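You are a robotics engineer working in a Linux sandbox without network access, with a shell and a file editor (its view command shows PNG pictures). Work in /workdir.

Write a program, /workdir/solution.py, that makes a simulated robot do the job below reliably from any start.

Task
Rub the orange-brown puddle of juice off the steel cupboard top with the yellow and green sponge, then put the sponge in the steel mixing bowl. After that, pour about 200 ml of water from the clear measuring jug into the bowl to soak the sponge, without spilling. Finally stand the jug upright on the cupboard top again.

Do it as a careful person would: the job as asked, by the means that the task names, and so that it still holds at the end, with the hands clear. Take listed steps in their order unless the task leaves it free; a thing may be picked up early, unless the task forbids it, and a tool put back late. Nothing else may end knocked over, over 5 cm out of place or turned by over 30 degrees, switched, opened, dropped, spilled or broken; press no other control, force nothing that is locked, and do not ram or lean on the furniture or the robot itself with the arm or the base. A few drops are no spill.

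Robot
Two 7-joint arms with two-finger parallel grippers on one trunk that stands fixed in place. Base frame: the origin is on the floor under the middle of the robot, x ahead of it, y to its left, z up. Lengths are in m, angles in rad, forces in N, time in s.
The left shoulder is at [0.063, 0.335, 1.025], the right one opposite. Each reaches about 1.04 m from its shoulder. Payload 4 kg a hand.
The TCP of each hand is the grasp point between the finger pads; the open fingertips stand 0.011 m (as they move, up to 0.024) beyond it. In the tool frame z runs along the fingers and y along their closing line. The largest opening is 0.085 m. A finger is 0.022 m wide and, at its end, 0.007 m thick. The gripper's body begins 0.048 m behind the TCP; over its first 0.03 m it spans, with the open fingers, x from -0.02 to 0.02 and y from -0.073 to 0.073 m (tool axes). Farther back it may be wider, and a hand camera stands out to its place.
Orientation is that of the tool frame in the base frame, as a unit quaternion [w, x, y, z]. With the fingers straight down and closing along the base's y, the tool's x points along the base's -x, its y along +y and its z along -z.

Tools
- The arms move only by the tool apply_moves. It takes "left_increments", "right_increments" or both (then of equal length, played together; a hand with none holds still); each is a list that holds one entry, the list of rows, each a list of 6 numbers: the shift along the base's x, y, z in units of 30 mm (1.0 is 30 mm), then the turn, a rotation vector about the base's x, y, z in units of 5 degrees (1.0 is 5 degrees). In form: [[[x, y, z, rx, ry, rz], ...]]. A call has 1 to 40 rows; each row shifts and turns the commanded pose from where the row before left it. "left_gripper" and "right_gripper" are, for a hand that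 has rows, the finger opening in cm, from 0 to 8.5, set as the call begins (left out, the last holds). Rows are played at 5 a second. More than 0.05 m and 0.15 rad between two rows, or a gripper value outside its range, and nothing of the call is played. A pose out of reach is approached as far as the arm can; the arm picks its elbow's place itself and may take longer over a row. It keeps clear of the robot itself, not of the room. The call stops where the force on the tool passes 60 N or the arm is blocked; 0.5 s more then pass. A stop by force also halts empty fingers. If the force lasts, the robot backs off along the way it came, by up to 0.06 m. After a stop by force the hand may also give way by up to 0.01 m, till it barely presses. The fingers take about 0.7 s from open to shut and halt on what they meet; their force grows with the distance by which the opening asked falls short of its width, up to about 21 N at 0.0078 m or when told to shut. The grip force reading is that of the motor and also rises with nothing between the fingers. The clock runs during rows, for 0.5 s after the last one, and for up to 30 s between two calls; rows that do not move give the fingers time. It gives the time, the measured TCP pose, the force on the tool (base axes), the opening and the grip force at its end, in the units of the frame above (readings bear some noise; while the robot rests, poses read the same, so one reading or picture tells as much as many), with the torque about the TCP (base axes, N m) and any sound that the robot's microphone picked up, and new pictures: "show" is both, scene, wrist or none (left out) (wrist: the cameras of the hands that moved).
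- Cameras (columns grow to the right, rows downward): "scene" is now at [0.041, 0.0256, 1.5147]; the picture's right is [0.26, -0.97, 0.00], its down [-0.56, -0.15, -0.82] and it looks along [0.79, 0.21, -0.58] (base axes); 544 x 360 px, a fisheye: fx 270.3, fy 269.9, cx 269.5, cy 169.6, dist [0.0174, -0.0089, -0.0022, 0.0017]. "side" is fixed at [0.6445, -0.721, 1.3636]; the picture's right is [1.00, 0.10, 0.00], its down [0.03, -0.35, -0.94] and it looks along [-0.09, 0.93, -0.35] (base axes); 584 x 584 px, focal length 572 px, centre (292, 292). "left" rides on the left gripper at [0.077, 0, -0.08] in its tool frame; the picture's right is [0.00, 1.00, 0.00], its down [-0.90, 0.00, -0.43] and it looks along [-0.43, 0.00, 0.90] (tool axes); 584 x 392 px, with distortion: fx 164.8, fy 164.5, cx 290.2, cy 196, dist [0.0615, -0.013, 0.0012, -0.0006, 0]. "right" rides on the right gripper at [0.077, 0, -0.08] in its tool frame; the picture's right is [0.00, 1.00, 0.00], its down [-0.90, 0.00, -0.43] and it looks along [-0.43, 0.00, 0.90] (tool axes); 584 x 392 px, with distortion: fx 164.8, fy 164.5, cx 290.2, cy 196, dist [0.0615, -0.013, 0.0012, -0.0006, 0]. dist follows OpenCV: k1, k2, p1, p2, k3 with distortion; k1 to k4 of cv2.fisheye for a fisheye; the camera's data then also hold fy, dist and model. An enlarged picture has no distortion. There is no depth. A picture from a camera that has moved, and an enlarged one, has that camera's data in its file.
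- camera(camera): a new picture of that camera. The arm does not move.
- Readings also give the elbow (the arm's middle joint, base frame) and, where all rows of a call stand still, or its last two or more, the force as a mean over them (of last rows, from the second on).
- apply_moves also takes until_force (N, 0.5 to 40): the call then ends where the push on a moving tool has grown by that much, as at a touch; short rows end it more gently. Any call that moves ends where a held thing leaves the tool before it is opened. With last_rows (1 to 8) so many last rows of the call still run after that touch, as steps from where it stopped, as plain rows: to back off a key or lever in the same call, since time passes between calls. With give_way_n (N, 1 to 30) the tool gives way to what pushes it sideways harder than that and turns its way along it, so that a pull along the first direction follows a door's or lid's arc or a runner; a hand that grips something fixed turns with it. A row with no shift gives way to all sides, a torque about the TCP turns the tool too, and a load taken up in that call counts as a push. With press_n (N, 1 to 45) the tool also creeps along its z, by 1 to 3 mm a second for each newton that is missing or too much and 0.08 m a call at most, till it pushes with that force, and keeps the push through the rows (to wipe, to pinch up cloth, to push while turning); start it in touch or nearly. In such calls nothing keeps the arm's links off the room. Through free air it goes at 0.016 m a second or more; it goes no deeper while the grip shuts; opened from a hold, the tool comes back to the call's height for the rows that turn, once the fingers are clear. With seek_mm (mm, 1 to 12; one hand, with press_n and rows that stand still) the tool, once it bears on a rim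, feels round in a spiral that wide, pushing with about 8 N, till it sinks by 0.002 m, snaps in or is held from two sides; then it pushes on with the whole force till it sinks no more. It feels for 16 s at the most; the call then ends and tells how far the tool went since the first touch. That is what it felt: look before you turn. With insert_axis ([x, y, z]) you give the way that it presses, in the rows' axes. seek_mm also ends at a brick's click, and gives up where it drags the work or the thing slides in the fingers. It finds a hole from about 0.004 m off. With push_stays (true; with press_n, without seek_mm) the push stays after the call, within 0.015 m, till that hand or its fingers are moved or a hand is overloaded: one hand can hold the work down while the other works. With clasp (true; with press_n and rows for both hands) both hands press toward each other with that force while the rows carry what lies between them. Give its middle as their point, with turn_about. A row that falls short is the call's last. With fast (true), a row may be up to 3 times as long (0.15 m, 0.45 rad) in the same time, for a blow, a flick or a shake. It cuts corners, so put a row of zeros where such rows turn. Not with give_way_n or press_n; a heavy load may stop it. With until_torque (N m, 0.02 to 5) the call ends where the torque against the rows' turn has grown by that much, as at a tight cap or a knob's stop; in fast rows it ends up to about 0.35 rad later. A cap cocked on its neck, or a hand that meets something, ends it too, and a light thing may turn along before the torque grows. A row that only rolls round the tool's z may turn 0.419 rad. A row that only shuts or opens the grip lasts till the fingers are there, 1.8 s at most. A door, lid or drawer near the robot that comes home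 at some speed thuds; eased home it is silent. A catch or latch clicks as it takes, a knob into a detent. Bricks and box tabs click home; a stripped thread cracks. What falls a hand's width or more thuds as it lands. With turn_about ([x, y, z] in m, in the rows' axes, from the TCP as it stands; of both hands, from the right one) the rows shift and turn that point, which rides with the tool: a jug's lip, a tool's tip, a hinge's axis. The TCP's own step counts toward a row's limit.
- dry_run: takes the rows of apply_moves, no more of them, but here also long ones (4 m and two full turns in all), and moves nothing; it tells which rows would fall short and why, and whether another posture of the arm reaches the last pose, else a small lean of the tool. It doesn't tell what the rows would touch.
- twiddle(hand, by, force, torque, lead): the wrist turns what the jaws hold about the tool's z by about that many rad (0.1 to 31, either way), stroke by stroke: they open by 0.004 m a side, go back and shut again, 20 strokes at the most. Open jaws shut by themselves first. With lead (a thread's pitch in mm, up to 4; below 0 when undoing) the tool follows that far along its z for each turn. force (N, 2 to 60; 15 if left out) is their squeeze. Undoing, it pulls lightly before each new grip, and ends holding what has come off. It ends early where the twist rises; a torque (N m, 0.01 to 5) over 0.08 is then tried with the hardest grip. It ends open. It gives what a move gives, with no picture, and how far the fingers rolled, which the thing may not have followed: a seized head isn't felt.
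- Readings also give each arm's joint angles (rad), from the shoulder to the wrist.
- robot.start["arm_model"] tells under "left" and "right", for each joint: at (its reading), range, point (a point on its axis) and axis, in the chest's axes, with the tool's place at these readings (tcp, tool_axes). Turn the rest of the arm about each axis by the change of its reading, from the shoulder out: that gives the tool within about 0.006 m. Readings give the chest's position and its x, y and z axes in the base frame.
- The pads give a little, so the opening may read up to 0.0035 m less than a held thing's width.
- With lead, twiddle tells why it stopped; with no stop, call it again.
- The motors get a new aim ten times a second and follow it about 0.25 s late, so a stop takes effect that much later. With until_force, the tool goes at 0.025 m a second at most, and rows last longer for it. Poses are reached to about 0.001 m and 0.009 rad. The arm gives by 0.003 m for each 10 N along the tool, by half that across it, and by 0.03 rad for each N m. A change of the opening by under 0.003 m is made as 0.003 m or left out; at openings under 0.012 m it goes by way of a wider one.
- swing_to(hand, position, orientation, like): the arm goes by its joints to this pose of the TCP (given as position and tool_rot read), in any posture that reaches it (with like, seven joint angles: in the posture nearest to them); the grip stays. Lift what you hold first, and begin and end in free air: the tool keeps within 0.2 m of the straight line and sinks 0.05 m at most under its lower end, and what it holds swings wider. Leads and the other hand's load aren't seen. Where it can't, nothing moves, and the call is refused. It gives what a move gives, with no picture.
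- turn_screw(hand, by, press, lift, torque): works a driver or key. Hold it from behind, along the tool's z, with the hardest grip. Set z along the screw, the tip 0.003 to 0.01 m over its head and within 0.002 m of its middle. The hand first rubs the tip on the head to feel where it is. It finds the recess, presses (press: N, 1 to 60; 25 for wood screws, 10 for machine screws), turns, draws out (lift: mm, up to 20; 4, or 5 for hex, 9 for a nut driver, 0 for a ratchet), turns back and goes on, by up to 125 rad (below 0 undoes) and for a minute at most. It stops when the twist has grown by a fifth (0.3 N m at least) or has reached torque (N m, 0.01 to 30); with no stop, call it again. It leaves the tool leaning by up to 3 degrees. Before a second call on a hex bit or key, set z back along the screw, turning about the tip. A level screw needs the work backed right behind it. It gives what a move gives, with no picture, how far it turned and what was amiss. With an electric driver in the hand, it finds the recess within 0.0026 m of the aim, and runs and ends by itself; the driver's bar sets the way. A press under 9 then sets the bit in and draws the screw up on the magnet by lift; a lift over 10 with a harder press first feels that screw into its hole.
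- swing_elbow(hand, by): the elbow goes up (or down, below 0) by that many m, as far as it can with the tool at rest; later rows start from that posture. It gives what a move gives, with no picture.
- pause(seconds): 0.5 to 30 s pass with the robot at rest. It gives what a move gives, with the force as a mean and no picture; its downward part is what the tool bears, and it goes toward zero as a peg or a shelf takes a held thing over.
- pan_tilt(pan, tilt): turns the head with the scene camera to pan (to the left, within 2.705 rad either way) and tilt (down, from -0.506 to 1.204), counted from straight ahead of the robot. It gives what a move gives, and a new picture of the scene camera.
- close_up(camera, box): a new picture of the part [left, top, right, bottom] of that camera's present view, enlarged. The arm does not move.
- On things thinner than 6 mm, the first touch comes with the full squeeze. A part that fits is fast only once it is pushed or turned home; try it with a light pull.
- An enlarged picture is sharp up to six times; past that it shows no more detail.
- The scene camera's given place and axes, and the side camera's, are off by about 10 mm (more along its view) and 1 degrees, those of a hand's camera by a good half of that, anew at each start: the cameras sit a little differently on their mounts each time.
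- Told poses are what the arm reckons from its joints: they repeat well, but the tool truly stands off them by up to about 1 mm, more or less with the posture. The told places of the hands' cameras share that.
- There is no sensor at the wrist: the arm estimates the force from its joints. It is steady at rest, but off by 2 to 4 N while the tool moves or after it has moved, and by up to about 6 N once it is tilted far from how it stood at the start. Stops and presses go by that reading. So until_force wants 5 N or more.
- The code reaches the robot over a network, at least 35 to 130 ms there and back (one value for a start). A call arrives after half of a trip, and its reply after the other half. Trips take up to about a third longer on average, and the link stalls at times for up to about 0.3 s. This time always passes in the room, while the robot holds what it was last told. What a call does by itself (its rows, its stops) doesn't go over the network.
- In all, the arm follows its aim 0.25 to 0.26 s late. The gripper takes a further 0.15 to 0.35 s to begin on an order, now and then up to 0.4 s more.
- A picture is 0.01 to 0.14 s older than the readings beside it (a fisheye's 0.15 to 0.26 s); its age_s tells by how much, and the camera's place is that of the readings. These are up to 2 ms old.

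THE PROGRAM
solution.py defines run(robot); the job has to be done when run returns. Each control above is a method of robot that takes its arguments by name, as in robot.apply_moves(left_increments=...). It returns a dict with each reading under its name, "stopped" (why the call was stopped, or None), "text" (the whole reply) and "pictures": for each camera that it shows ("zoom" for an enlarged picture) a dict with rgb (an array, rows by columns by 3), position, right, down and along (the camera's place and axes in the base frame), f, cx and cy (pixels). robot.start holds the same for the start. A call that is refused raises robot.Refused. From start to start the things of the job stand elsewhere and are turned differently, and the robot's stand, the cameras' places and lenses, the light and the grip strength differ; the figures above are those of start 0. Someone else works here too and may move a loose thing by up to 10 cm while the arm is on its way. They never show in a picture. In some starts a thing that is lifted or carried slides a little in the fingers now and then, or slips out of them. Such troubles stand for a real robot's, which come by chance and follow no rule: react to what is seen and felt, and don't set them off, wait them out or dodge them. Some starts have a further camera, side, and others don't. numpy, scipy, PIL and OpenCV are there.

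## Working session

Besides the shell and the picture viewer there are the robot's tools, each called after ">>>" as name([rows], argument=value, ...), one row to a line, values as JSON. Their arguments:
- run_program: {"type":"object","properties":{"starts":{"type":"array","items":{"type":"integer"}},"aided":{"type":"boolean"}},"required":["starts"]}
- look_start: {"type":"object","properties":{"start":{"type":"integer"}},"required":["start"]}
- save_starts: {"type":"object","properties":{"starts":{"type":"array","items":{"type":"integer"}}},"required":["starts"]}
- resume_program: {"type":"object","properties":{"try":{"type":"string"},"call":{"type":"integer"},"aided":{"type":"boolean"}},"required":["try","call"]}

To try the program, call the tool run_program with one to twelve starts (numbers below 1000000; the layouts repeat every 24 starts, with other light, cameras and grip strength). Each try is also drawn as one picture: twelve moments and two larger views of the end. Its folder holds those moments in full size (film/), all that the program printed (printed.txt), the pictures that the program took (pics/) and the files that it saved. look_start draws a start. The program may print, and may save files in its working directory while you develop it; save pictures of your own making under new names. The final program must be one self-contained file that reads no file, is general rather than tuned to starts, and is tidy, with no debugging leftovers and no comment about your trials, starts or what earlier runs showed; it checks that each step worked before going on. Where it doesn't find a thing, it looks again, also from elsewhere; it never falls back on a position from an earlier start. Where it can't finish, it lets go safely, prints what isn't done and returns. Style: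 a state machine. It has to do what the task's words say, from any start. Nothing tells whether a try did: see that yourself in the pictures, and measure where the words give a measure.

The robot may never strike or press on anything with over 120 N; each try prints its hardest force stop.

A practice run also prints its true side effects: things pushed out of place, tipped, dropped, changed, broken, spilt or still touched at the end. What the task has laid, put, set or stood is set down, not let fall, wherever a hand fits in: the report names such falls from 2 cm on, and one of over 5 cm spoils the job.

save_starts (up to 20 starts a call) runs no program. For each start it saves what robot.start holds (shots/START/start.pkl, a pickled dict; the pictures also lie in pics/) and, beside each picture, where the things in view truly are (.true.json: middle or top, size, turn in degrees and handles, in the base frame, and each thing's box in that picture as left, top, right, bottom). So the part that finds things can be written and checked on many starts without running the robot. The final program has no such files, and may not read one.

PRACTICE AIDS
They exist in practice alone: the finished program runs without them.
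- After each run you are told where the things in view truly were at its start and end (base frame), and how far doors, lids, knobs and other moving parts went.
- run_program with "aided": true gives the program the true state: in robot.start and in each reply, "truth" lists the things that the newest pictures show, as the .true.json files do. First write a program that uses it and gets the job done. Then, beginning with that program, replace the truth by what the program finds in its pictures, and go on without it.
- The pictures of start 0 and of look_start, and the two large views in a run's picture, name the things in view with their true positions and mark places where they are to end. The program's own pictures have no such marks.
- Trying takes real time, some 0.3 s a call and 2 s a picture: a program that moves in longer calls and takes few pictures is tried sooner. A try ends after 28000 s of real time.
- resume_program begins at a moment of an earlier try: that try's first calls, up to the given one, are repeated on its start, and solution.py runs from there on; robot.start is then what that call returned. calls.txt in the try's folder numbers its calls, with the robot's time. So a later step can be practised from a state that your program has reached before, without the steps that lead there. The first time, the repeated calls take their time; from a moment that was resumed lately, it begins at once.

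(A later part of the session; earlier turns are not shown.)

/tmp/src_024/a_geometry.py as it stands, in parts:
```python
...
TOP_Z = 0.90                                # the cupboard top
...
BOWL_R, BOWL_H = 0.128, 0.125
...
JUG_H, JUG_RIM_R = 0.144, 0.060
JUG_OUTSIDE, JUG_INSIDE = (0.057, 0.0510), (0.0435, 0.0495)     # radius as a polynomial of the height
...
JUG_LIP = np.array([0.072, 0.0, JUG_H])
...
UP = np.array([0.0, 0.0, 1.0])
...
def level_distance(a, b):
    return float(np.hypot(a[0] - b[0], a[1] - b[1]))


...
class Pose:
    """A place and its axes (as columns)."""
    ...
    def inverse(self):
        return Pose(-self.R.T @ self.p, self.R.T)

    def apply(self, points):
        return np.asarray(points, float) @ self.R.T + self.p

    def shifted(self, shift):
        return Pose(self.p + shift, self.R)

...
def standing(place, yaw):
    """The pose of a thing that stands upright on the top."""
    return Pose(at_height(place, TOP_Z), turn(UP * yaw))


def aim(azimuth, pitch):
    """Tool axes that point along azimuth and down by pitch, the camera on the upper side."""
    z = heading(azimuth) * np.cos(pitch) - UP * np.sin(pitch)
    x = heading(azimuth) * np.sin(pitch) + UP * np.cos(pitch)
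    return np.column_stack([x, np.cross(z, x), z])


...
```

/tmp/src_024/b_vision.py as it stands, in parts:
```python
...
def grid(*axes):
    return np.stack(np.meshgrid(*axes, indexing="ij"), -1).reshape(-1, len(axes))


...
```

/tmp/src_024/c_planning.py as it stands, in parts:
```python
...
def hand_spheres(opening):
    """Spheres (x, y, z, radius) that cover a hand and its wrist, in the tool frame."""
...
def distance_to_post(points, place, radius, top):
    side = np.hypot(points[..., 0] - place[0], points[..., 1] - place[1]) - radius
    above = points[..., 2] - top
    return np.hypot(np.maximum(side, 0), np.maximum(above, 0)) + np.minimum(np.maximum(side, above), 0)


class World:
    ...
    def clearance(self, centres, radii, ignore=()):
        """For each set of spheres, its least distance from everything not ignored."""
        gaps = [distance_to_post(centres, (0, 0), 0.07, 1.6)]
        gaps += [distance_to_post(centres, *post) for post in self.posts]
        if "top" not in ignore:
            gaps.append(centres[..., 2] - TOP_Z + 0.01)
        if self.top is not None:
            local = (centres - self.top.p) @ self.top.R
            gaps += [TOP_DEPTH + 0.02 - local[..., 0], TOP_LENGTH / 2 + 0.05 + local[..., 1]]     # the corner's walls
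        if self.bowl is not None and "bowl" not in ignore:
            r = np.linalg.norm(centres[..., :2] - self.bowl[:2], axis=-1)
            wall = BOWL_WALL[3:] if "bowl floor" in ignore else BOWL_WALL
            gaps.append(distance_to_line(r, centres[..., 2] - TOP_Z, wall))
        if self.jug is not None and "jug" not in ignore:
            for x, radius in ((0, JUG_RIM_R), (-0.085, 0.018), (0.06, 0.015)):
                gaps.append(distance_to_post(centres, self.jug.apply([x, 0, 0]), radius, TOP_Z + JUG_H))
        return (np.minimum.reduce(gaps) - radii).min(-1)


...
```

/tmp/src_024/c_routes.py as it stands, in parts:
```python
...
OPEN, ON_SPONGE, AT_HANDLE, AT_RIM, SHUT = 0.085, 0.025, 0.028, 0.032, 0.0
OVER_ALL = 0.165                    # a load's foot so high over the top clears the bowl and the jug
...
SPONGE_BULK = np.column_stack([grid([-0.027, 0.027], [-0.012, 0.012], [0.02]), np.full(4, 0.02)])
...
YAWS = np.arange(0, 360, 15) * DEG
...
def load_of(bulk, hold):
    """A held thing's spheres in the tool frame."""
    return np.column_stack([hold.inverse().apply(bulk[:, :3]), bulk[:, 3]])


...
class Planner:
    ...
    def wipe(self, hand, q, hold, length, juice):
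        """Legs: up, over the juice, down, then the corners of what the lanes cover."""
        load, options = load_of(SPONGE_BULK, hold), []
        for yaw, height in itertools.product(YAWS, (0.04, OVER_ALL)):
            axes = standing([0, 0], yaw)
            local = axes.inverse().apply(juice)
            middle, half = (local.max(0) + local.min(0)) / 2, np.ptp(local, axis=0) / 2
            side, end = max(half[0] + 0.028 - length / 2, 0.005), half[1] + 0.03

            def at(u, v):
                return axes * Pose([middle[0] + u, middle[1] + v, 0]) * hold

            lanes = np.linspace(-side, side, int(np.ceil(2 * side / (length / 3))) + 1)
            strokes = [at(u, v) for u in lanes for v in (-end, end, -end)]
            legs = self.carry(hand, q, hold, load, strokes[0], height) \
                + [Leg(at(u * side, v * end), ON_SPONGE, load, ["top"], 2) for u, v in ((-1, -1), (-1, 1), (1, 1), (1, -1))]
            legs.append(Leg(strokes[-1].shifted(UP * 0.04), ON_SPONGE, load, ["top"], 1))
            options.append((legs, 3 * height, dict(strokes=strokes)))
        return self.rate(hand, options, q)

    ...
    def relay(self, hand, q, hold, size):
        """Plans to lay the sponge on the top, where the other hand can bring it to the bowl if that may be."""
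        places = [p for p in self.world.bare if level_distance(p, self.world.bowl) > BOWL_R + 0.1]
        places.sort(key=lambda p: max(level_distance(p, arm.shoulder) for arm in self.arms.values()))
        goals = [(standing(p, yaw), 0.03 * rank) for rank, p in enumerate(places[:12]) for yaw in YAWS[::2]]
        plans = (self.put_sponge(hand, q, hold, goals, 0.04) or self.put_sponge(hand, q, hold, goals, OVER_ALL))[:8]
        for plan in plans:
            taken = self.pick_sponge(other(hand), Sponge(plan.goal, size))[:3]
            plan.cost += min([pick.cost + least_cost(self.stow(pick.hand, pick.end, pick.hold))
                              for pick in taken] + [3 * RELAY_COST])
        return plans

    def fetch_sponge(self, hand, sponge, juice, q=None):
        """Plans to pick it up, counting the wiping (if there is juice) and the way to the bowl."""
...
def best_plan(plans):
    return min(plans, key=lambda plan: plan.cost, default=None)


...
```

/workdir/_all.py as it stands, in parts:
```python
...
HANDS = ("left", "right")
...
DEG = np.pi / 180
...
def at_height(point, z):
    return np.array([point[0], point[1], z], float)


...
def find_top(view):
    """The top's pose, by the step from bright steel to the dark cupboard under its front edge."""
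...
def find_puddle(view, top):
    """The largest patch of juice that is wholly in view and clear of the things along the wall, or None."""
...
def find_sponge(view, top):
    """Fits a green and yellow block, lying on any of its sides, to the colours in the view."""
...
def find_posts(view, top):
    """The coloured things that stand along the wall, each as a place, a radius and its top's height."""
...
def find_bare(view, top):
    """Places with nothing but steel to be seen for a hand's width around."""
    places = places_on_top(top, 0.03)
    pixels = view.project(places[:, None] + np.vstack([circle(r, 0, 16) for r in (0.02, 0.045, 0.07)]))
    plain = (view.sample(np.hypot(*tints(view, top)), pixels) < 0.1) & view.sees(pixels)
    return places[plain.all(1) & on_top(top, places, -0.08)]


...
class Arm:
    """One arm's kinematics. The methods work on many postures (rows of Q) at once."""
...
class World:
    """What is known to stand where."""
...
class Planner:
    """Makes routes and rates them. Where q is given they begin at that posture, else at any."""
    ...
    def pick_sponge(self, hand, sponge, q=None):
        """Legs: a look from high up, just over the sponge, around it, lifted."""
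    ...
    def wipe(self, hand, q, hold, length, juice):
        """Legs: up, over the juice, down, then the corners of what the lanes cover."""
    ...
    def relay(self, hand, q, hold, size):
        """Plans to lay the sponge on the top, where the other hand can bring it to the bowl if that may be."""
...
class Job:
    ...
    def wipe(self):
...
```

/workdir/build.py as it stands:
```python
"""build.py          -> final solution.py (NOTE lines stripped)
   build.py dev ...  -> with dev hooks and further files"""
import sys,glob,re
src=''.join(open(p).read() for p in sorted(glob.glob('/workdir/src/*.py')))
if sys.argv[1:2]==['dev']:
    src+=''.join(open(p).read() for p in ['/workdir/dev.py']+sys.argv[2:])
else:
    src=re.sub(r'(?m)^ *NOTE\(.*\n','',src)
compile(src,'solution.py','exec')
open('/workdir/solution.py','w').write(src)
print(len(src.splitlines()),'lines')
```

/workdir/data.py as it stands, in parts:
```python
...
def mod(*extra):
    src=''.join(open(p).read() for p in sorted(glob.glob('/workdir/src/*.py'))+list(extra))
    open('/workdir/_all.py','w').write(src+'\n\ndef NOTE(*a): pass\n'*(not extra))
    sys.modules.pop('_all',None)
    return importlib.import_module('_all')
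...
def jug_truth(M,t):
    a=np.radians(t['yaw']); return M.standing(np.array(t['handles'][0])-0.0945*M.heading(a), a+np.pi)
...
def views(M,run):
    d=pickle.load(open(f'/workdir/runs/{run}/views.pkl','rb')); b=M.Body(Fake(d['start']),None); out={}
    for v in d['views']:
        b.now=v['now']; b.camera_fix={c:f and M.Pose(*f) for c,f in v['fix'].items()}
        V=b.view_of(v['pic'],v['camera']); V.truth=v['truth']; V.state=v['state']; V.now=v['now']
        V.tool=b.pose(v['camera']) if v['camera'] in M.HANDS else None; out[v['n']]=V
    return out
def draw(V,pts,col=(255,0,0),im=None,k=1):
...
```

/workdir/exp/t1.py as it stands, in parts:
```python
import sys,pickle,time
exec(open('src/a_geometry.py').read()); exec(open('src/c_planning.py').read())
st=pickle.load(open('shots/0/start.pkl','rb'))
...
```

>>> run_program(starts=[1,2,3,4,5,7,9,19,20,21,22,23], aided=true)

```text
start 1: the program ran to its end; ended at 371 s after 144 calls; force stops 0; side effects: none; picture: runs/025_start1/film.png
truly, at the start (base frame, m): sponge middle [0.7, -0.267, 0.916]; bowl top [0.643, 0.258, 0.904], turned -84.0 degrees; measuring jug middle [0.941, 0.119, 0.972], turned 154.0 degrees; steel mixing bowl middle [0.643, 0.258, 0.962], turned -84.0 degrees; steel cupboard top top [0.742, -0.05, 0.9], turned -90.0 degrees
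truly, at the end (base frame, m): sponge middle [0.646, 0.261, 0.92]; measuring jug middle [0.827, 0.093, 0.972], turned 150.0 degrees; steel mixing bowl middle [0.643, 0.258, 0.962], turned -84.0 degrees; steel cupboard top top [0.742, -0.05, 0.9], turned -90.0 degrees
truly, parts that move: left steel cupboard sliding door slides from 0 (shut) to 640 (open) mm: 0 at the start, 0 to 0 on the way, 0 at the end
Poured about 194 ml.

start 2: the program ran to its end; ended at 269 s after 104 calls; force stops 0; side effects: none; picture: runs/025_start2/film.png
truly, at the start (base frame, m): sponge middle [0.531, -0.474, 0.916]; bowl top [0.669, 0.153, 0.904], turned 162.0 degrees; measuring jug middle [0.964, -0.145, 0.972], turned -81.0 degrees; steel mixing bowl middle [0.669, 0.153, 0.962], turned 162.0 degrees; steel cupboard top top [0.792, -0.1, 0.9], turned -90.0 degrees
truly, at the end (base frame, m): sponge middle [0.687, 0.162, 0.926]; bowl top [0.669, 0.153, 0.904], turned 162.0 degrees; measuring jug middle [0.9, -0.148, 0.972], turned -77.0 degrees; steel mixing bowl middle [0.669, 0.153, 0.962], turned 162.0 degrees; steel cupboard top top [0.792, -0.1, 0.9], turned -90.0 degrees
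truly, parts that move: right steel cupboard sliding door slides from 0 (shut) to 640 (open) mm: 0 at the start, 0 to 0 on the way, 0 at the end; left steel cupboard sliding door slides from 0 (shut) to 640 (open) mm: 0 at the start, 0 to 0 on the way, 0 at the end
Poured about 202 ml.

start 3: the program ran to its end; ended at 328 s after 121 calls; force stops 0; side effects: none; picture: runs/025_start3/film.png
truly, at the start (base frame, m): sponge middle [0.554, -0.475, 0.916]; bowl top [0.559, 0.208, 0.904], turned -11.0 degrees; measuring jug middle [0.964, -0.159, 0.972], turned 27.0 degrees; steel mixing bowl middle [0.559, 0.208, 0.962], turned -11.0 degrees; steel cupboard top top [0.742, -0.1, 0.9], turned -90.0 degrees
truly, at the end (base frame, m): sponge middle [0.563, 0.213, 0.92]; bowl top [0.559, 0.208, 0.904], turned -11.0 degrees; measuring jug middle [0.772, -0.124, 0.972], turned 58.0 degrees; steel mixing bowl middle [0.559, 0.208, 0.962], turned -11.0 degrees; steel cupboard top top [0.742, -0.1, 0.9], turned -90.0 degrees
truly, parts that move: spray bottle trigger turns from 0 (shut) to 20 (open) degrees: -0 at the start, -0 to -0 on the way, -0 at the end; right steel cupboard sliding door slides from 0 (shut) to 640 (open) mm: 0 at the start, 0 to 0 on the way, 0 at the end; left steel cupboard sliding door slides from 0 (shut) to 640 (open) mm: 0 at the start, 0 to 0 on the way, 0 at the end
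Poured about 206 ml.

start 4: the program ran to its end; ended at 321 s after 124 calls; force stops 0; side effects: none; picture: runs/025_start4/film.png
truly, at the start (base frame, m): sponge middle [0.696, -0.339, 0.916]; bowl top [0.645, 0.295, 0.904], turned 17.0 degrees; measuring jug middle [0.794, -0.111, 0.972], turned 156.0 degrees; steel mixing bowl middle [0.645, 0.295, 0.962], turned 17.0 degrees; steel cupboard top top [0.792, -0.1, 0.9], turned -90.0 degrees
truly, at the end (base frame, m): sponge middle [0.648, 0.297, 0.92]; bowl top [0.645, 0.295, 0.904], turned 17.0 degrees; measuring jug middle [0.8, -0.116, 0.972], turned 153.0 degrees; steel mixing bowl middle [0.645, 0.295, 0.962], turned 17.0 degrees; steel cupboard top top [0.792, -0.1, 0.9], turned -90.0 degrees
truly, parts that move: right steel cupboard sliding door slides from 0 (shut) to 640 (open) mm: 0 at the start, 0 to 0 on the way, 0 at the end; left steel cupboard sliding door slides from 0 (shut) to 640 (open) mm: 0 at the start, 0 to 0 on the way, 0 at the end
Poured about 194 ml.

start 5: the program ran to its end; ended at 329 s after 124 calls; force stops 0; side effects: none; picture: runs/025_start5/film.png
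truly, at the start (base frame, m): sponge middle [0.785, -0.239, 0.916]; bowl top [0.601, 0.27, 0.904], turned -7.0 degrees; measuring jug middle [0.85, 0.031, 0.972], turned 112.0 degrees; steel mixing bowl middle [0.601, 0.27, 0.962], turned -7.0 degrees; steel cupboard top top [0.742, -0.05, 0.9], turned -90.0 degrees
truly, at the end (base frame, m): sponge middle [0.602, 0.271, 0.92]; bowl top [0.601, 0.27, 0.904], turned -8.0 degrees; measuring jug middle [0.863, 0.031, 0.972], turned 109.0 degrees; steel mixing bowl middle [0.601, 0.27, 0.962], turned -8.0 degrees; steel cupboard top top [0.742, -0.05, 0.9], turned -90.0 degrees
truly, parts that move: left steel cupboard sliding door slides from 0 (shut) to 640 (open) mm: 0 at the start, 0 to 0 on the way, 0 at the end
Poured about 200 ml.

start 7: the program ran to its end; ended at 264 s after 100 calls; force stops 0; side effects: none; picture: runs/025_start7/film.png
truly, at the start (base frame, m): sponge middle [0.61, -0.32, 0.916]; bowl top [0.582, 0.26, 0.904], turned 50.0 degrees; measuring jug middle [0.878, -0.207, 0.972], turned 155.0 degrees; steel mixing bowl middle [0.582, 0.26, 0.962], turned 50.0 degrees; steel cupboard top top [0.742, -0.05, 0.9], turned -90.0 degrees
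truly, at the end (base frame, m): sponge middle [0.591, 0.27, 0.923]; bowl top [0.582, 0.26, 0.904], turned 50.0 degrees; measuring jug middle [0.884, -0.206, 0.972], turned 152.0 degrees; steel mixing bowl middle [0.582, 0.26, 0.962], turned 50.0 degrees; steel cupboard top top [0.742, -0.05, 0.9], turned -90.0 degrees
truly, parts that move: right steel cupboard sliding door slides from 0 (shut) to 640 (open) mm: 0 at the start, 0 to 0 on the way, 0 at the end; left steel cupboard sliding door slides from 0 (shut) to 640 (open) mm: 0 at the start, 0 to 0 on the way, 0 at the end; spray bottle trigger turns from 0 (shut) to 20 (open) degrees: -0 at the start, -0 to -0 on the way, -0 at the end
Poured about 207 ml.

start 9: the program ran to its end; ended at 267 s after 102 calls; force stops 0; side effects: none; picture: runs/025_start9/film.png
truly, at the start (base frame, m): sponge middle [0.823, 0.358, 0.916]; bowl top [0.243, 0.677, 0.904], turned 30.0 degrees; measuring jug middle [0.829, 0.598, 0.972], turned 99.0 degrees; steel mixing bowl middle [0.243, 0.677, 0.962], turned 30.0 degrees; steel cupboard top top [0.631, 0.489, 0.9], turned -45.0 degrees
truly, at the end (base frame, m): sponge middle [0.247, 0.69, 0.922]; measuring jug middle [0.832, 0.584, 0.972], turned 92.0 degrees; steel mixing bowl middle [0.243, 0.677, 0.962], turned 30.0 degrees; steel cupboard top top [0.631, 0.489, 0.9], turned -45.0 degrees
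truly, parts that move: left steel cupboard sliding door slides from 0 (shut) to 640 (open) mm: 0 at the start, 0 to 0 on the way, 0 at the end
Poured about 206 ml.

start 19: the program ran to its end; ended at 61 s after 26 calls; force stops 0; side effects: sponge is still touched; picture: runs/025_start19/film.png
truly, at the start (base frame, m): sponge middle [0.613, -0.355, 0.916]; bowl top [0.632, 0.343, 0.904], turned -77.0 degrees; measuring jug middle [0.763, -0.049, 0.972], turned 5.0 degrees; steel mixing bowl middle [0.632, 0.343, 0.962], turned -77.0 degrees
truly, at the end (base frame, m): sponge middle [0.612, -0.356, 0.942]; bowl top [0.632, 0.343, 0.904], turned -77.0 degrees; measuring jug middle [0.763, -0.049, 0.972], turned 5.0 degrees; steel mixing bowl middle [0.632, 0.343, 0.962], turned -77.0 degrees; steel cupboard top top [0.792, -0.05, 0.9], turned -90.0 degrees; tea towel middle [0.848, -0.5, 0.903], its own corners [[0.734, -0.667, 0.901], [0.739, -0.665, 0.903], [0.738, -0.658, 0.904], [0.738, -0.654, 0.906]], 27% lying open; right steel cupboard sliding door middle [0.564, -0.416, 0.528], slid to 0.0 (shut 0.0, open 0.64)
truly, parts that move: right steel cupboard sliding door slides from 0 (shut) to 640 (open) mm: 0 at the start, 0 to 0 on the way, 0 at the end
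lay_sponge: no way to lay the sponge down
lay_sponge: no way to lay the sponge down
lay_sponge: no way to lay the sponge down
lay_sponge: no way to lay the sponge down
lay_sponge: no way to lay the sponge down
lay_sponge: no way to lay the sponge down
lay_sponge: no way to lay the sponge down
lay_sponge: no way to lay the sponge down
lay_sponge: no way to lay the sponge down
lay_sponge: no way to lay the sponge down
lay_sponge: no way to lay the sponge down
lay_sponge: no way to lay the sponge down
lay_sponge: no way to lay the sponge down
lay_sponge: no way to lay the sponge down
lay_sponge: no way to lay the sponge down
lay_sponge: no way to lay the sponge down
lay_sponge: no way to lay the sponge down
lay_sponge: no way to lay the sponge down
lay_sponge: no way to lay the sponge down
lay_sponge: no way to lay the sponge down
lay_sponge: no way to lay the sponge down
lay_sponge: no way to lay the sponge down
lay_sponge: no way to lay the sponge down
lay_sponge: no way to lay the sponge down
lay_sponge: no way to lay the sponge down
lay_sponge: no way to lay the sponge down
lay_sponge: no way to lay the sponge down
lay_sponge: no way to lay the sponge down
lay_sponge: no way to lay the sponge down
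lay_sponge: no way to lay the sponge down
lay_sponge: no way to lay the sponge down
lay_sponge: no way to lay the sponge down
lay_sponge: no way to lay the sponge down
lay_sponge: no way to lay the sponge down
lay_sponge: no way to lay the sponge down
lay_sponge: no way to lay the sponge down
lay_sponge: no way to lay the sponge down
lay_sponge: no way to lay the sponge down
lay_sponge: no way to lay the sponge down
lay_sponge: no way to lay the sponge down
Not done: wipe the juice up
Not done: put the sponge in the bowl
Not done: pour the water
Not done: stand the jug on the top

start 20: the program ran to its end; ended at 257 s after 101 calls; force stops 0; side effects: none; picture: runs/025_start20/film.png
truly, at the start (base frame, m): sponge middle [0.655, 0.041, 0.916]; measuring jug middle [0.86, 0.035, 0.972], turned 165.0 degrees; steel mixing bowl middle [0.68, 0.298, 0.962], turned -95.0 degrees; steel cupboard top top [0.742, 0.0, 0.9], turned -90.0 degrees
truly, at the end (base frame, m): sponge middle [0.681, 0.301, 0.92]; bowl top [0.68, 0.298, 0.904], turned -95.0 degrees; measuring jug middle [0.83, 0.024, 0.972], turned 160.0 degrees; steel mixing bowl middle [0.68, 0.298, 0.962], turned -95.0 degrees; steel cupboard top top [0.742, 0.0, 0.9], turned -90.0 degrees
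Poured about 203 ml.

start 21: the program ran to its end; ended at 309 s after 121 calls; force stops 0; side effects: none; picture: runs/025_start21/film.png
truly, at the start (base frame, m): sponge middle [0.745, -0.241, 0.916]; bowl top [0.576, 0.202, 0.904], turned -122.0 degrees; measuring jug middle [0.93, -0.078, 0.972], turned -44.0 degrees; steel mixing bowl middle [0.576, 0.202, 0.962], turned -122.0 degrees; steel cupboard top top [0.742, -0.05, 0.9], turned -90.0 degrees
truly, at the end (base frame, m): sponge middle [0.588, 0.211, 0.923]; bowl top [0.576, 0.202, 0.904], turned -122.0 degrees; measuring jug middle [0.811, -0.081, 0.972], turned -55.0 degrees; steel mixing bowl middle [0.576, 0.202, 0.962], turned -122.0 degrees; steel cupboard top top [0.742, -0.05, 0.9], turned -90.0 degrees
truly, parts that move: left steel cupboard sliding door slides from 0 (shut) to 640 (open) mm: 0 at the start, 0 to 0 on the way, 0 at the end
Poured about 202 ml.

start 22: the program ran to its end; ended at 272 s after 105 calls; force stops 0; side effects: none; picture: runs/025_start22/film.png
truly, at the start (base frame, m): sponge middle [0.698, 0.014, 0.916]; bowl top [0.586, 0.311, 0.904], turned 18.0 degrees; measuring jug middle [0.872, -0.065, 0.972], turned 57.0 degrees; steel mixing bowl middle [0.586, 0.311, 0.962], turned 18.0 degrees; steel cupboard top top [0.742, -0.05, 0.9], turned -90.0 degrees
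truly, at the end (base frame, m): sponge middle [0.599, 0.314, 0.923]; bowl top [0.586, 0.311, 0.904], turned 18.0 degrees; measuring jug middle [0.798, -0.045, 0.972], turned 54.0 degrees; steel mixing bowl middle [0.586, 0.311, 0.962], turned 18.0 degrees; steel cupboard top top [0.742, -0.05, 0.9], turned -90.0 degrees
truly, parts that move: left steel cupboard sliding door slides from 0 (shut) to 640 (open) mm: 0 at the start, 0 to 0 on the way, 0 at the end
Poured about 206 ml.

start 23: the program ran to its end; ended at 267 s after 106 calls; force stops 0; side effects: none; picture: runs/025_start23/film.png
truly, at the start (base frame, m): sponge middle [0.574, -0.243, 0.916]; measuring jug middle [0.829, -0.035, 0.972], turned 86.0 degrees; steel mixing bowl middle [0.665, 0.27, 0.962], turned -25.0 degrees; steel cupboard top top [0.742, -0.05, 0.9], turned -90.0 degrees
truly, at the end (base frame, m): sponge middle [0.677, 0.268, 0.923]; measuring jug middle [0.833, -0.041, 0.972], turned 81.0 degrees; steel mixing bowl middle [0.665, 0.27, 0.962], turned -25.0 degrees; steel cupboard top top [0.742, -0.05, 0.9], turned -90.0 degrees
truly, parts that move: right steel cupboard sliding door slides from 0 (shut) to 640 (open) mm: 0 at the start, 0 to 0 on the way, 0 at the end
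Poured about 210 ml.
```

```bash
cd /workdir; python brief.py 025 | cut -c1-200; head -50 runs/025_start19/log.txt | cut -c1-220
```

```text
025_start1 S fs g g W c st lay S fs g g st S fj fr TURN S fj G G cj P sj G G cj P sj G S fin
     gauge 607 590 447 450 396 | tilt 53.15>53.08 55.42>55.35 | left [] 1.0
     sponge in hand [-2  0 18]
025_start2 S fs g g W c st S fj G G cj P sj G cj P sj G S fin
     gauge 531 542 387 340 | tilt 55.26>55.33 57.16>57.41 | left [] 1.0
     sponge in hand [-3  0 17]
025_start3 S fs g g W c st S fj fr TURN S fj G G cj P sj G cj P sj G S fin
     gauge 583 585 451 379 | tilt 53.4>53.54 56.21>56.34 | left [] 1.0
     sponge in hand [-2 -1 18]
025_start4 S fs g g W c st lay S fs g g st S fj G G cj P sj G cj P sj G S fin
     gauge 460 471 341 277 | tilt 58.43>58.54 61.62>61.43 | left [] 1.0
     sponge in hand [-2  1 18] [-1  0 16]
025_start5 S fs g g W c st lay S fs g g st S fj G G cj P sj G cj P sj G S fin
     gauge 463 464 308 265 | tilt 58.73>58.60 60.50>60.70 | left [] 1.0
     sponge in hand [-4 -1 16] [-1 -1 16]
025_start7 S fs g g W c st S fj G G cj P sj G cj P sj G S fin
     gauge 456 451 318 244 | tilt 59.36>58.99 62.04>61.99 | left [] 1.0
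     sponge in hand [ 0 -1 16]
025_start9 S fs g g W c st S fj G G cj P sj G cj P sj G S fin
     gauge 562 563 440 357 | tilt 54.33>54.19 57.32>57.09 | left [] 1.0
     sponge in hand [-4 -1 17]
025_start19 S fs g g W lay REC W lay REC W lay REC W lay REC W lay REC W lay REC W lay REC W lay REC W lay REC W lay REC W lay REC W lay REC W lay REC W lay REC W lay REC W lay REC W lay REC W lay REC
     gauge | tilt | left
     ! lay_sponge: no way to lay the sponge down x40
     ! Not done: wipe the juice up x1
     ! Not done: put the sponge in the bowl x1
     ! Not done: pour the water x1
     ! Not done: stand the jug on the top x1
025_start20 S fs g g W c st S fj G G cj P sj G cj P sj G S fin
     gauge 611 604 480 401 | tilt 52.55>52.54 55.55>55.45 | left [] 1.0
     sponge in hand [-1  0 15]
025_start21 S fs g g W c st S fj fr TURN S fj G G cj P sj G cj P sj G S fin
     gauge 480 484 341 282 | tilt 57.84>57.69 60.15>60.07 | left [] 1.0
     sponge in hand [-4  0 19]
025_start22 S fs g g W c st S fj G G cj P sj G cj P sj G S fin
     gauge 552 553 418 346 | tilt 54.78>54.86 57.54>57.50 | left [] 1.0
     sponge in hand [ 0  0 16]
025_start23 S fs g g W c st S fj G G cj P sj G cj P sj G S fin
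     gauge 540 541 394 331 | tilt 55.29>55.43 57.58>57.61 | left [] 1.0
     sponge in hand [-5  0 20]
== begin  t=0 call=0
== look_around  t=0 call=0
   #1 1.5 swing l n=None  p=[0.343 0.179 1.235] w=0.0851 F=[ 1.  1. -2.] q=[ 0.36  0.06 -0.14  1.19  0.01  1.89  2.65] 
   #2 5.2 swing l n=None  p=[0.293 0.549 1.234] w=0.0851 F=[-0.  1. -1.] q=[-0.71  0.05  0.05  1.2  -0.    1.89  2.67] 
   #3 8.8 swing l n=None  p=[-0.071  0.622  1.234] w=0.0851 F=[ 2.  0. -3.] q=[-1.77  0.04  0.25  1.21 -0.01  1.89  2.67] 
   #4 9.9 swing r n=None  p=[ 0.323 -0.148  1.235] w=0.0851 F=[0. 0. 2.] q=[ 0.52  0.05 -0.09  1.2   0.    1.89  2.51] 
   #5 13.0 swing r n=None  p=[ 0.368 -0.413  1.235] w=0.0851 F=[ 1. -1.  0.] q=[-0.29  0.05 -0.02  1.2  -0.    1.89  2.52] 
   #6 15.8 swing r n=None  p=[ 0.197 -0.618  1.235] w=0.0851 F=[-1. -1.  1.] q=[-0.98  0.04  0.16  1.2  -0.01  1.89  2.52] 
   #7 19.0 swing r n=None  p=[-0.071 -0.623  1.234] w=0.0851 F=[ 0. -1. -0.] q=[-1.92  0.05  0.08  1.2  -0.    1.89  2.52] 
   #8 picture pan_tilt 
== measure_puddle  t=20 call=8
   #9 picture pan_tilt 
   #10 picture pan_tilt 
   #11 picture pan_tilt 
   #12 picture pan_tilt 
   #13 picture pan_tilt 
   #14 picture pan_tilt 
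puddle [ 0.605 -0.069  0.9  ] 1520
== survey  t=31 call=14
   #15 picture pan_tilt 
top [ 0.507 -0.037  0.9  ] -0.3
   #16 picture close_up scene
jug scene [ 0.752 -0.05   0.899] yaw -175.7 tilt 0.2 fit 0.64 level 0.0627 (471 ml) wfit 0.85 | err handle [ 2.8 -1.5 -0.6] centre [ 3.  -0.4 -0.9] yaw -0.7 truetilt 0
bowl scene [0.635 0.346 0.9  ] fit 0.77 seen 1.00 err [2.9 3. ]
== fetch_sponge  t=32 call=16
sponge scene fit 0.93 at [ 0.618 -0.354  0.9  ] yaw -56 size [0.09  0.06  0.032] err [4.9 0.7]
   #17 40.5 swing r n=None  p=[ 0.229 -0.602  1.235] w=0.0851 F=[-1. -1.  1.] q=[-1.08  0.05 -0.07  1.2   0.01  1.89  0.78] 
   #18 46.2 swing r n=None  p=[ 0.38  -0.343  1.235] w=0.0851 F=[-1. -1. -0.] q=[-0.08  0.05 -0.04  1.2   0.    1.89 -0.94] 
   #19 47.8 swing r n=None  p=[ 0.538 -0.35   1.136] w=0.0851 F=[-0. -0. -0.] q=[-0.06  0.41 -0.02  1.05  0.01  1.68 -0.95] 
== grip_sponge  t=48 call=19
   #20 picture camera right
sponge right fit 0.97 at [ 0.614 -0.356  0.9  ] yaw -58 size [0.09  0.06  0.032] err [ 0.8 -0.7]
   #21 50.2 apply r n=6  p=[ 0.614 -0.356  0.986] w=0.0851 F=[-0. -0. -1.] q=[-0.06  0.63 -0.    1.17 -0.    1.34 -0.95] 
== grip_sponge  t=50 call=21
   #22 picture camera right
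sponge right fit 0.96 at [ 0.613 -0.356  0.9  ] yaw -58 size [0.09  0.06  0.032] err [-0.1 -0.5]
   #23 51.7 apply r n=2  p=[ 0.613 -0.355  0.986] w=0.0851 F=[-0. -0. -1.] q=[-0.05  0.62 -0.    1.17  0.    1.34 -0.96] 
   #24 54.9 apply r n=13 {'until_force': 12} p=[ 0.613 -0.355  0.924] w=0.0851 F=[-1. -1. -1.] q=[-0.04  0.68  0.    1.28  0.    1.19 -0.97] 
   #25 59.0 apply r n=7 {'right_gripper': 0.0} p=[ 0.614 -0.355  0.929] w=0.0166 F=[ 0. -0.  8.] q=[-0.04  0.67  0.    1.28  0.    1.19 -0.97] 
   truth: sponge [0.613, -0.355, 0.917] -> [0.612, -0.356, 0.942] yaw None
   #26 60.6 apply r n=5  p=[ 0.612 -0.356  0.958] w=0.0163 F=[-1. -1.  0.] q=[-0.05  0.65  0.    1.22 -0.01  1.28 -0.96] 
== go_on  t=61 call=26
== wipe  t=61 call=26
== lay_sponge  t=61 call=26
== recover  t=61 call=26
== go_on  t=61 call=26
== wipe  t=61 call=26
== lay_sponge  t=61 call=26
== recover  t=61 call=26
== go_on  t=61 call=26
```

View /workdir/runs/025_start19/film.png

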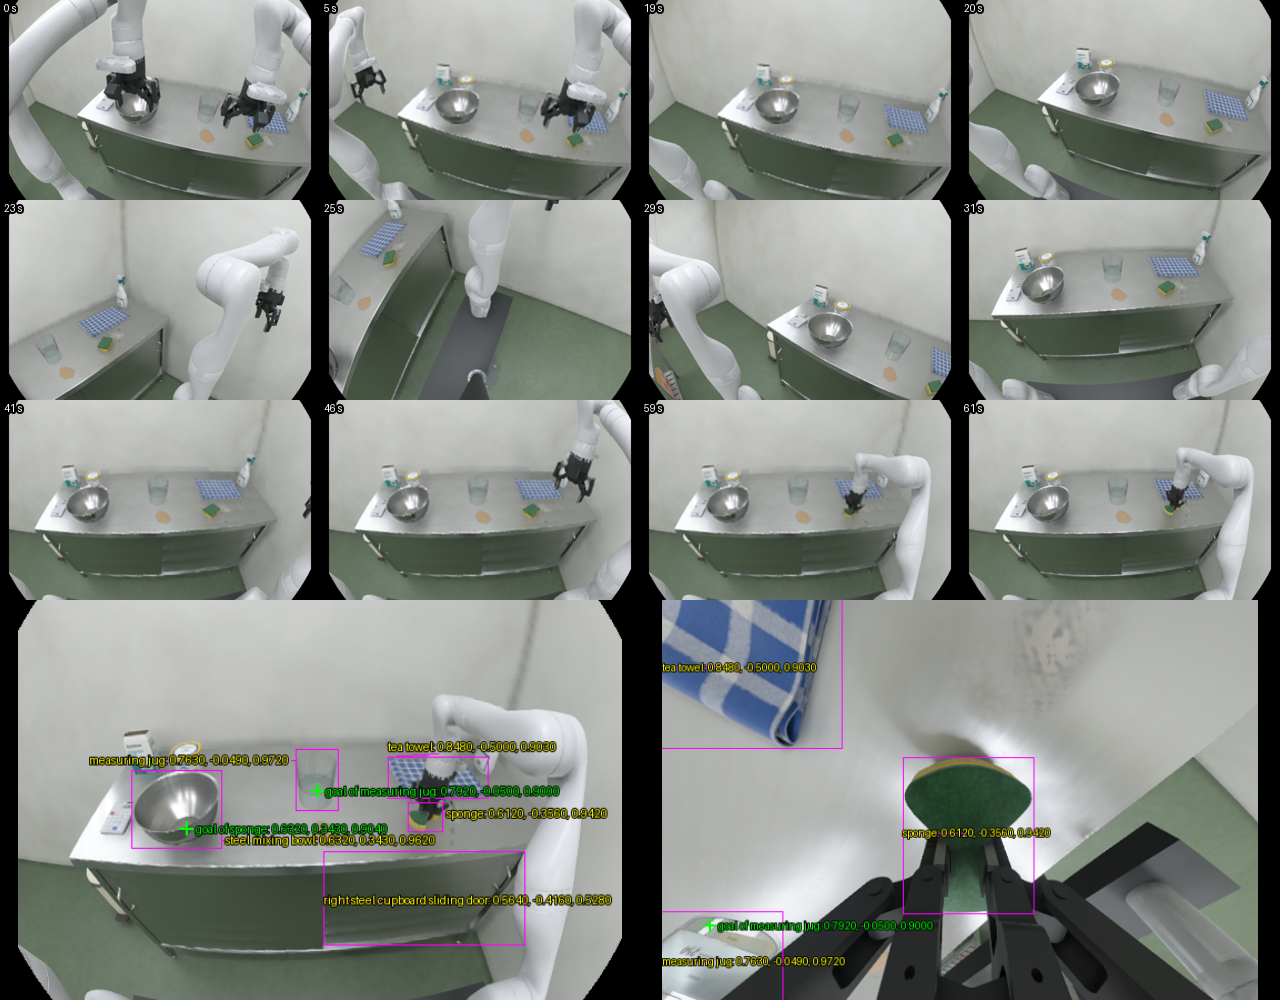

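```bash
cd /workdir; cat data.py; cat exp/p1.py | head -60; ls exp
```

```text
import pickle,glob,sys,importlib,types,numpy as np
def mod(*extra):
    src=''.join(open(p).read() for p in sorted(glob.glob('/workdir/src/*.py'))+list(extra))
    open('/workdir/_all.py','w').write(src+'\n\ndef NOTE(*a): pass\n'*(not extra))
    sys.modules.pop('_all',None)
    return importlib.import_module('_all')
class Fake:
    def __init__(s,start): s.start=start
def survey(M):
    out={}
    for f in sorted(glob.glob('/workdir/runs/01[234]_start*/data.pkl')):
        s=int(f.split('start')[1].split('/')[0]); d=pickle.load(open(f,'rb'))
        b=M.Body(Fake(d['start']),None); V={}
        for tag,pic,now in d['views']:
            b.now=now; V.setdefault(tag,[]).append(b.view_of(pic,'scene'))
        out[s]=(V,d['truth'],d['start'])
    return dict(sorted(out.items()))
def jug_truth(M,t):
    a=np.radians(t['yaw']); return M.standing(np.array(t['handles'][0])-0.0945*M.heading(a), a+np.pi)
def top_truth(M,t):
    c=np.array(t['top']); n=M.heading(np.radians(t['yaw']+90)); n*=np.sign(n@c)
    return M.standing(c-n*0.288,M.bearing(n))
def views(M,run):
    d=pickle.load(open(f'/workdir/runs/{run}/views.pkl','rb')); b=M.Body(Fake(d['start']),None); out={}
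    for v in d['views']:
        b.now=v['now']; b.camera_fix={c:f and M.Pose(*f) for c,f in v['fix'].items()}
        V=b.view_of(v['pic'],v['camera']); V.truth=v['truth']; V.state=v['state']; V.now=v['now']
        V.tool=b.pose(v['camera']) if v['camera'] in M.HANDS else None; out[v['n']]=V
    return out
def draw(V,pts,col=(255,0,0),im=None,k=1):
    import cv2
    if im is None:
        im=V.rgb.copy(); im[V.hidden]=im[V.hidden]*0.8+np.array([0,0,50])
        im=cv2.resize(im,None,fx=k,fy=k,interpolation=cv2.INTER_CUBIC)
    for u,v in V.project(np.reshape(pts,(-1,3))):
        if abs(u)<5000: cv2.circle(im,(int((u+.5)*k-.5+.5),int((v+.5)*k-.5+.5)),0 if k==1 else 1,col,-1)
    return im
import sys,time; sys.path.insert(0,'/workdir')
import data,cv2,numpy as np,lib,pickle
M=data.mod(); D=data.survey(M)
from _all import *
np.set_printoptions(precision=2,suppress=True,linewidth=200)
def scene(s):
    V,T,st=D[s]; w=World(); w.top=data.top_truth(M,T['steel cupboard top']); v=V['head'][1]
    w.posts=find_posts(v,w.top); w.bowl=at_height(T['steel mixing bowl']['centre'],.9); w.jug=data.jug_truth(M,T['measuring jug'])
    juice=find_juice(v,w.top)[0]; juice+=w.top.apply([.098,-.02,0])-juice.mean(0)
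    w.bare=list(find_bare(v,w.top))+[p for p in places_on_top(w.top,.03) if level_distance(p,juice.mean(0))<.09 and on_top(w.top,p,-.08)]
    K=np.array(T['sponge']['corners'])[:,:2]; (_,_),(a,b),ang=cv2.minAreaRect((K*1000).astype(np.float32))
    sp=Sponge(standing(T['sponge']['centre'],np.radians(ang+(0 if a>b else 90))),SPONGE)
    return w,Planner({h:Arm(st,h) for h in HANDS},w),sp,juice
if __name__=='__main__':
  for s in [int(a) for a in sys.argv[1:]] or D:
    w,P,sp,juice=scene(s); t2=time.time(); out=[s]
    j=best_plan([p for h in HANDS for p in P.take_handle(h,w.jug)]); out+=['jug',j and (j.hand,round(j.cost,1))]
    if not j or j.cost>3:
        G=P.handy_poses(w.jug); t=best_plan([p for h in HANDS for p in P.shift_jug(h,w.jug,G)]); out+=['turn',len(G),t and (t.hand,round(t.cost,1),round(wrap(t.goal.yaw-w.jug.yaw)/DEG),round(level_distance(t.goal.p,w.jug.p),2),round(t.hold.tilt/DEG-90))]
        if t:
            w.jug=t.goal; j=best_plan([p for h in HANDS for p in P.take_handle(h,w.jug)]); out+=['then',j and (j.hand,round(j.cost,1))]
    if j:
        home=standing((j.poses[3]*j.hold.inverse()).p,w.jug.yaw); q=j.postures[3]
        R=P.rest_jug(j.hand,q,j.hold,P.jug_places(home,[]),home)[:6]
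        for r in R: r.cost+=min(least_cost(P.pour(j.hand,r.postures[2],j.hold)),10)
        r=best_plan(R); out+=['pull %.2f'%level_distance(home.p,w.jug.p),'rest',r and (round(r.cost,1),round(level_distance(r.goal.p,home.p),2),round(r.goal.angle_to(home)/DEG))]
        if r:
            o=best_plan(P.pour(j.hand,r.postures[2],j.hold)); out+=['pour',o and (round(o.cost,1),'hid %.2f'%P.hidden_share(j.hand,o.postures[1],hand_spheres(.01),w.bowl+BOWL_RIM))]
            if o:
                q=o.postures[1]; b=P.rest_jug(j.hand,q,j.hold,[r.goal],r.goal); out+=['back',b and round(b[0].cost,1)]
    print(*[str(o).replace('np.float64','') for o in out],round(time.time()-t2),flush=True)
cal2.py
e1.py
e2.py
e22.py
e23.py
e3.py
e4.py
fit0.py
g1.py
j1.py
lay.py
ov.py
ov2.py
p1.py
p2.py
p3.py
r1.py
survey.py
t1.py
v1.py
v2.py
v3.py
v4.py
v5.py
v6.py
v7.py
v8.py
v9.py
```

```bash
cd /workdir; cat > exp/w1.py <<'E'
import sys,time; sys.path.insert(0,'/workdir')
import data,cv2,numpy as np,pickle
M=data.mod()
from _all import *
np.set_printoptions(precision=3,suppress=True,linewidth=200)
def scene(run,n=15):
    V=data.views(M,run); st=pickle.load(open(f'/workdir/runs/{run}/views.pkl','rb'))['start']
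    v=V[n]; T=v.truth; w=World(); w.top=find_top(v); w.posts=find_posts(v,w.top); w.bare=find_bare(v,w.top)
    w.bowl=at_height(T['steel mixing bowl']['centre'],.9); w.jug=data.jug_truth(M,T['measuring jug'])
    return w,Planner({h:Arm(st,h) for h in HANDS},w),find_sponge(v,w.top),find_puddle(v,w.top),V
if __name__=='__main__':
    w,P,sp,juice,V=scene('025_start19')
    print(w.posts,len(w.bare),w.jug.p,w.jug.yaw/DEG,juice.mean(0),np.ptp(juice,axis=0))
    print(np.array(w.bare))
    for h in HANDS:
        for p in P.pick_sponge(h,sp)[:3]:
            print(h,p.cost,len(P.wipe(h,p.end,p.hold,0.09,juice)),len(P.relay(h,p.end,p.hold,sp.size)))
            j=w.jug; w.jug=None; print('   nojug',len(P.wipe(h,p.end,p.hold,0.09,juice))); w.jug=j
    v=V[15]; im=data.draw(v,w.bare,k=2); im=data.draw(v,juice[::5],(0,255,0),im,2)
    cv2.imwrite('/workdir/v/a.png',im[...,::-1])
E
python exp/w1.py
```

```text
[(array([0.985, 0.392, 0.973]), 0.07, np.float64(1.020227910888443)), (array([ 0.98 , -0.807,  1.082]), 0.07, np.float64(1.1212677635422985)), (array([0.986, 0.486, 0.968]), 0.07, np.float64(1.0136373112129555))] 352 [ 0.749 -0.05   0.9  ] -175.00000000000003 [ 0.607 -0.068  0.9  ] [0.102 0.084 0.   ]
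[[ 0.594 -0.728  0.9  ]
 [ 0.594 -0.698  0.9  ]
 [ 0.594 -0.668  0.9  ]
 ...
 [ 0.989  0.29   0.9  ]
 [ 0.989  0.32   0.9  ]
 [ 0.989  0.35   0.9  ]]
right 6.022248000537e-06 0 0
   nojug 28
right 0.06614858040927434 0 0
   nojug 20
right 0.13976800553488503 0 8
   nojug 22
```

```bash
cd /workdir; python - <<'E'
p='src/c_routes.py'; s=open(p).read()
s=s.replace('''        for yaw, height in itertools.product(YAWS, (0.04, OVER_ALL)):
            axes = standing([0, 0], yaw)
            local = axes.inverse().apply(juice)
            middle, half = (local.max(0) + local.min(0)) / 2, np.ptp(local, axis=0) / 2
            side, end = max(half[0] + 0.028 - length / 2, 0.005), half[1] + 0.03
''','''        for yaw, height, overshoot in itertools.product(YAWS, (0.04, OVER_ALL), (0.028, 0.018, 0.008)):
            axes = standing([0, 0], yaw)
            local = axes.inverse().apply(juice)
            middle, half = (local.max(0) + local.min(0)) / 2, np.ptp(local, axis=0) / 2
            side, end = max(half[0] + overshoot - length / 2, 0.005), half[1] + overshoot
''')
s=s.replace("options.append((legs, 3 * height, dict(strokes=strokes)))","options.append((legs, 3 * height + 120 * (0.028 - overshoot), dict(strokes=strokes)))")
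s=s.replace('''        places = [p for p in self.world.bare if level_distance(p, self.world.bowl) > BOWL_R + 0.1]
''','''        places = [p for p in self.world.bare if level_distance(p, self.world.bowl) > BOWL_R + 0.1
                  and level_distance(p, self.world.jug.p) > JUG_RIM_R + 0.1]
''')
open(p,'w').write(s)
E
cat > exp/w2.py <<'E'
from w1 import *
w,P,sp,juice,V=scene('025_start19')
for dx in (0,-0.015,-0.03):
    w.jug=w.jug.shifted([dx and -0.015,0,0]); t=time.time()
    L=sorted([p for h in HANDS for p in P.fetch_sponge(h,sp,juice)],key=lambda p:p.cost); print('dx',dx,'time',time.time()-t)
    for p in L[:4]:
        wp=best_plan(P.wipe(p.hand,p.end,p.hold,0.09,juice))
        print(p.hand,round(p.cost,2),round(180-p.hold.tilt/DEG),p.hold.R[0,2].round(2),wp and (round(wp.cost,2),round((wp.strokes[0]*p.hold.inverse()).yaw/DEG),len(wp.strokes),np.linalg.norm(wp.strokes[0].p-wp.strokes[1].p).round(3)),len(P.relay(p.hand,p.end,p.hold,sp.size)))
E
cd exp; python w2.py
```

```text
dx 0 time 2.5457866191864014
right 12.0 0 0.0 None 8
right 12.07 0 0.0 None 8
right 12.14 10 0.17 None 8
right 12.14 10 -0.17 None 8
dx -0.015 time 2.4494290351867676
right 12.0 0 0.0 None 8
right 12.07 0 0.0 None 8
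right 12.14 10 0.17 None 8
right 12.14 10 -0.17 None 8
dx -0.03 time 2.4185962677001953
right 12.0 0 0.0 None 8
right 12.07 0 0.0 None 8
right 12.14 10 0.17 None 8
right 12.14 10 -0.17 None 8
```

```bash
cd /workdir/exp; cat > w3.py <<'E'
from w1 import *
w,P,sp,juice,V=scene('025_start19')
p=P.pick_sponge('right',sp)[0]; hold=p.hold; load=load_of(SPONGE_BULK,hold)
print(juice.mean(0),juice.min(0),juice.max(0))
for yaw in YAWS[::2]:
  out=[]
  for ov in (0.028,0.018,0.008):
    axes=standing([0,0],yaw); local=axes.inverse().apply(juice)
    middle, half = (local.max(0) + local.min(0)) / 2, np.ptp(local, axis=0) / 2
    side, end = max(half[0] + ov - .045, 0.005), half[1] + ov
    g=[]
    for u,v in grid([-1,0,1],[-1,0,1]):
        T=axes*Pose([middle[0]+u*side,middle[1]+v*end,0])*hold
        S=np.vstack([hand_spheres(ON_SPONGE),load]); c=T.apply(S[:,:3])
        gg=[w.clearance(c[None,[i]],S[[i],3],['top'])[0] for i in range(len(S))]
        g.append((min(gg),int(np.argmin(gg))))
    out.append('%.3f/%d'%min(g))
  print(round(yaw/DEG),out)
E
python w3.py
```

```text
[ 0.607 -0.068  0.9  ] [ 0.559 -0.112  0.9  ] [ 0.661 -0.028  0.9  ]
0 ['-0.044/6', '-0.044/6', '-0.042/6']
30 ['-0.044/6', '-0.044/6', '-0.044/6']
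60 ['-0.042/6', '-0.032/6', '-0.022/6']
90 ['-0.057/22', '-0.052/23', '-0.044/23']
120 ['-0.041/33', '-0.034/1', '-0.032/33']
150 ['-0.037/7', '-0.025/7', '-0.024/7']
180 ['-0.022/7', '-0.019/7', '-0.012/7']
210 ['-0.032/7', '-0.023/7', '-0.017/7']
240 ['-0.037/7', '-0.028/7', '-0.023/7']
270 ['-0.057/10', '-0.052/11', '-0.044/11']
300 ['-0.041/36', '-0.034/1', '-0.032/36']
330 ['-0.044/6', '-0.044/6', '-0.044/6']
```

```bash
cd /workdir/exp; cat > w3.py <<'E'
from w1 import *
w,P,sp,juice,V=scene('025_start19')
for p in P.pick_sponge('right',sp)[:14]: print(round(p.cost,2),round(np.degrees(np.arcsin(p.hold.R[0,2]))),end=' | ')
print()
for lean in (-30,-20,-10,10,20,30):
 hold=Pose(UP*.032,aim(0,np.pi/2-lean*DEG)); load=load_of(SPONGE_BULK,hold); R=[]
 for yaw in YAWS:
  for ov in (0.028,0.018,0.008):
    axes=standing([0,0],yaw); local=axes.inverse().apply(juice)
    middle, half = (local.max(0) + local.min(0)) / 2, np.ptp(local, axis=0) / 2
    side, end = max(half[0] + ov - .045, 0.005), half[1] + ov
    g=[]
    for u,v in grid([-1,0,1],[-1,0,1]):
        T=axes*Pose([middle[0]+u*side,middle[1]+v*end,0])*hold
        S=np.vstack([hand_spheres(ON_SPONGE),load]); c=T.apply(S[:,:3])
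        gg=w.clearance(c[:,None],S[:,3:],['top'])
        g.append((gg.min(),int(np.argmin(gg))))
    R.append((round(min(g)[0],3),min(g)[1],round(yaw/DEG),ov))
 print(lean,*[str(r).replace('np.float64','') for r in sorted(R)[::-1][:5]])
print(len(hand_spheres(ON_SPONGE)))
E
python w3.py
```

```text
0.0 0 | 0.07 0 | 0.14 10 | 0.14 -10 | 0.28 20 | 0.28 -20 | 0.42 30 | 0.42 -30 | 0.52 0 | 0.52 0 | 0.52 0 | 0.52 0 | 0.65 0 | 0.66 -10 | 
-30 ((0.003), 33, 180, 0.008) ((0.002), 34, 195, 0.008) ((0.001), 34, 165, 0.008) ((-0.002), 34, 150, 0.008) ((-0.002), 33, 210, 0.008)
-20 ((0.003), 33, 180, 0.008) ((0.002), 34, 195, 0.008) ((0.001), 34, 165, 0.008) ((-0.002), 34, 150, 0.008) ((-0.002), 33, 210, 0.008)
-10 ((0.001), 7, 180, 0.008) ((0.0), 7, 165, 0.008) ((-0.002), 7, 195, 0.008) ((-0.004), 7, 210, 0.008) ((-0.005), 34, 165, 0.018)
10 ((-0.022), 8, 180, 0.008) ((-0.024), 6, 60, 0.008) ((-0.025), 8, 165, 0.008) ((-0.026), 35, 75, 0.018) ((-0.026), 8, 180, 0.018)
20 ((-0.017), 6, 345, 0.008) ((-0.017), 6, 0, 0.008) ((-0.019), 6, 345, 0.028) ((-0.019), 6, 345, 0.018) ((-0.019), 6, 330, 0.018)
30 ((0.001), 6, 345, 0.008) ((0.001), 6, 0, 0.008) ((-0.001), 6, 15, 0.008) ((-0.003), 6, 30, 0.008) ((-0.005), 35, 345, 0.018)
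33
```

```bash
cd /workdir; python - <<'E'
p='src/c_planning.py'; s=open(p).read()
s=s.replace('''            for x, radius in ((0, JUG_RIM_R), (-0.085, 0.018), (0.06, 0.015)):
                gaps.append(distance_to_post(centres, self.jug.apply([x, 0, 0]), radius, TOP_Z + JUG_H))
''','''            local = (centres - self.jug.p) @ self.jug.R
            body = np.polyval(JUG_OUTSIDE, np.clip(local[..., 2], 0, JUG_H)) + 0.001
            gaps += [distance_to_post(local, (0, 0), body, JUG_H), distance_to_post(local, (-0.085, 0), 0.018, JUG_H),
                     np.linalg.norm(local - (JUG_LIP - [0.015, 0, 0.012]), axis=-1) - 0.02]      # handle and spout
''')
open(p,'w').write(s)
E
cd exp; python w2.py
```

```text
dx 0 time 2.4585061073303223
right 7.11 30 -0.5 (np.float64(2.69), 180, 12, np.float64(0.14)) 8
right 8.21 20 -0.34 (np.float64(3.93), 165, 6, np.float64(0.105)) 8
right 12.0 0 0.0 None 8
right 12.07 0 0.0 None 8
dx -0.015 time 2.5576279163360596
right 9.19 30 -0.5 (np.float64(4.77), 180, 6, np.float64(0.1)) 8
right 12.0 0 0.0 None 8
right 12.07 0 0.0 None 8
right 12.14 10 0.17 None 8
dx -0.03 time 2.3900012969970703
right 12.0 0 0.0 None 8
right 12.07 0 0.0 None 8
right 12.14 10 0.17 None 8
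right 12.14 10 -0.17 None 8
```

```bash
cd /workdir; python build.py dev
```

```text
1848 lines
```

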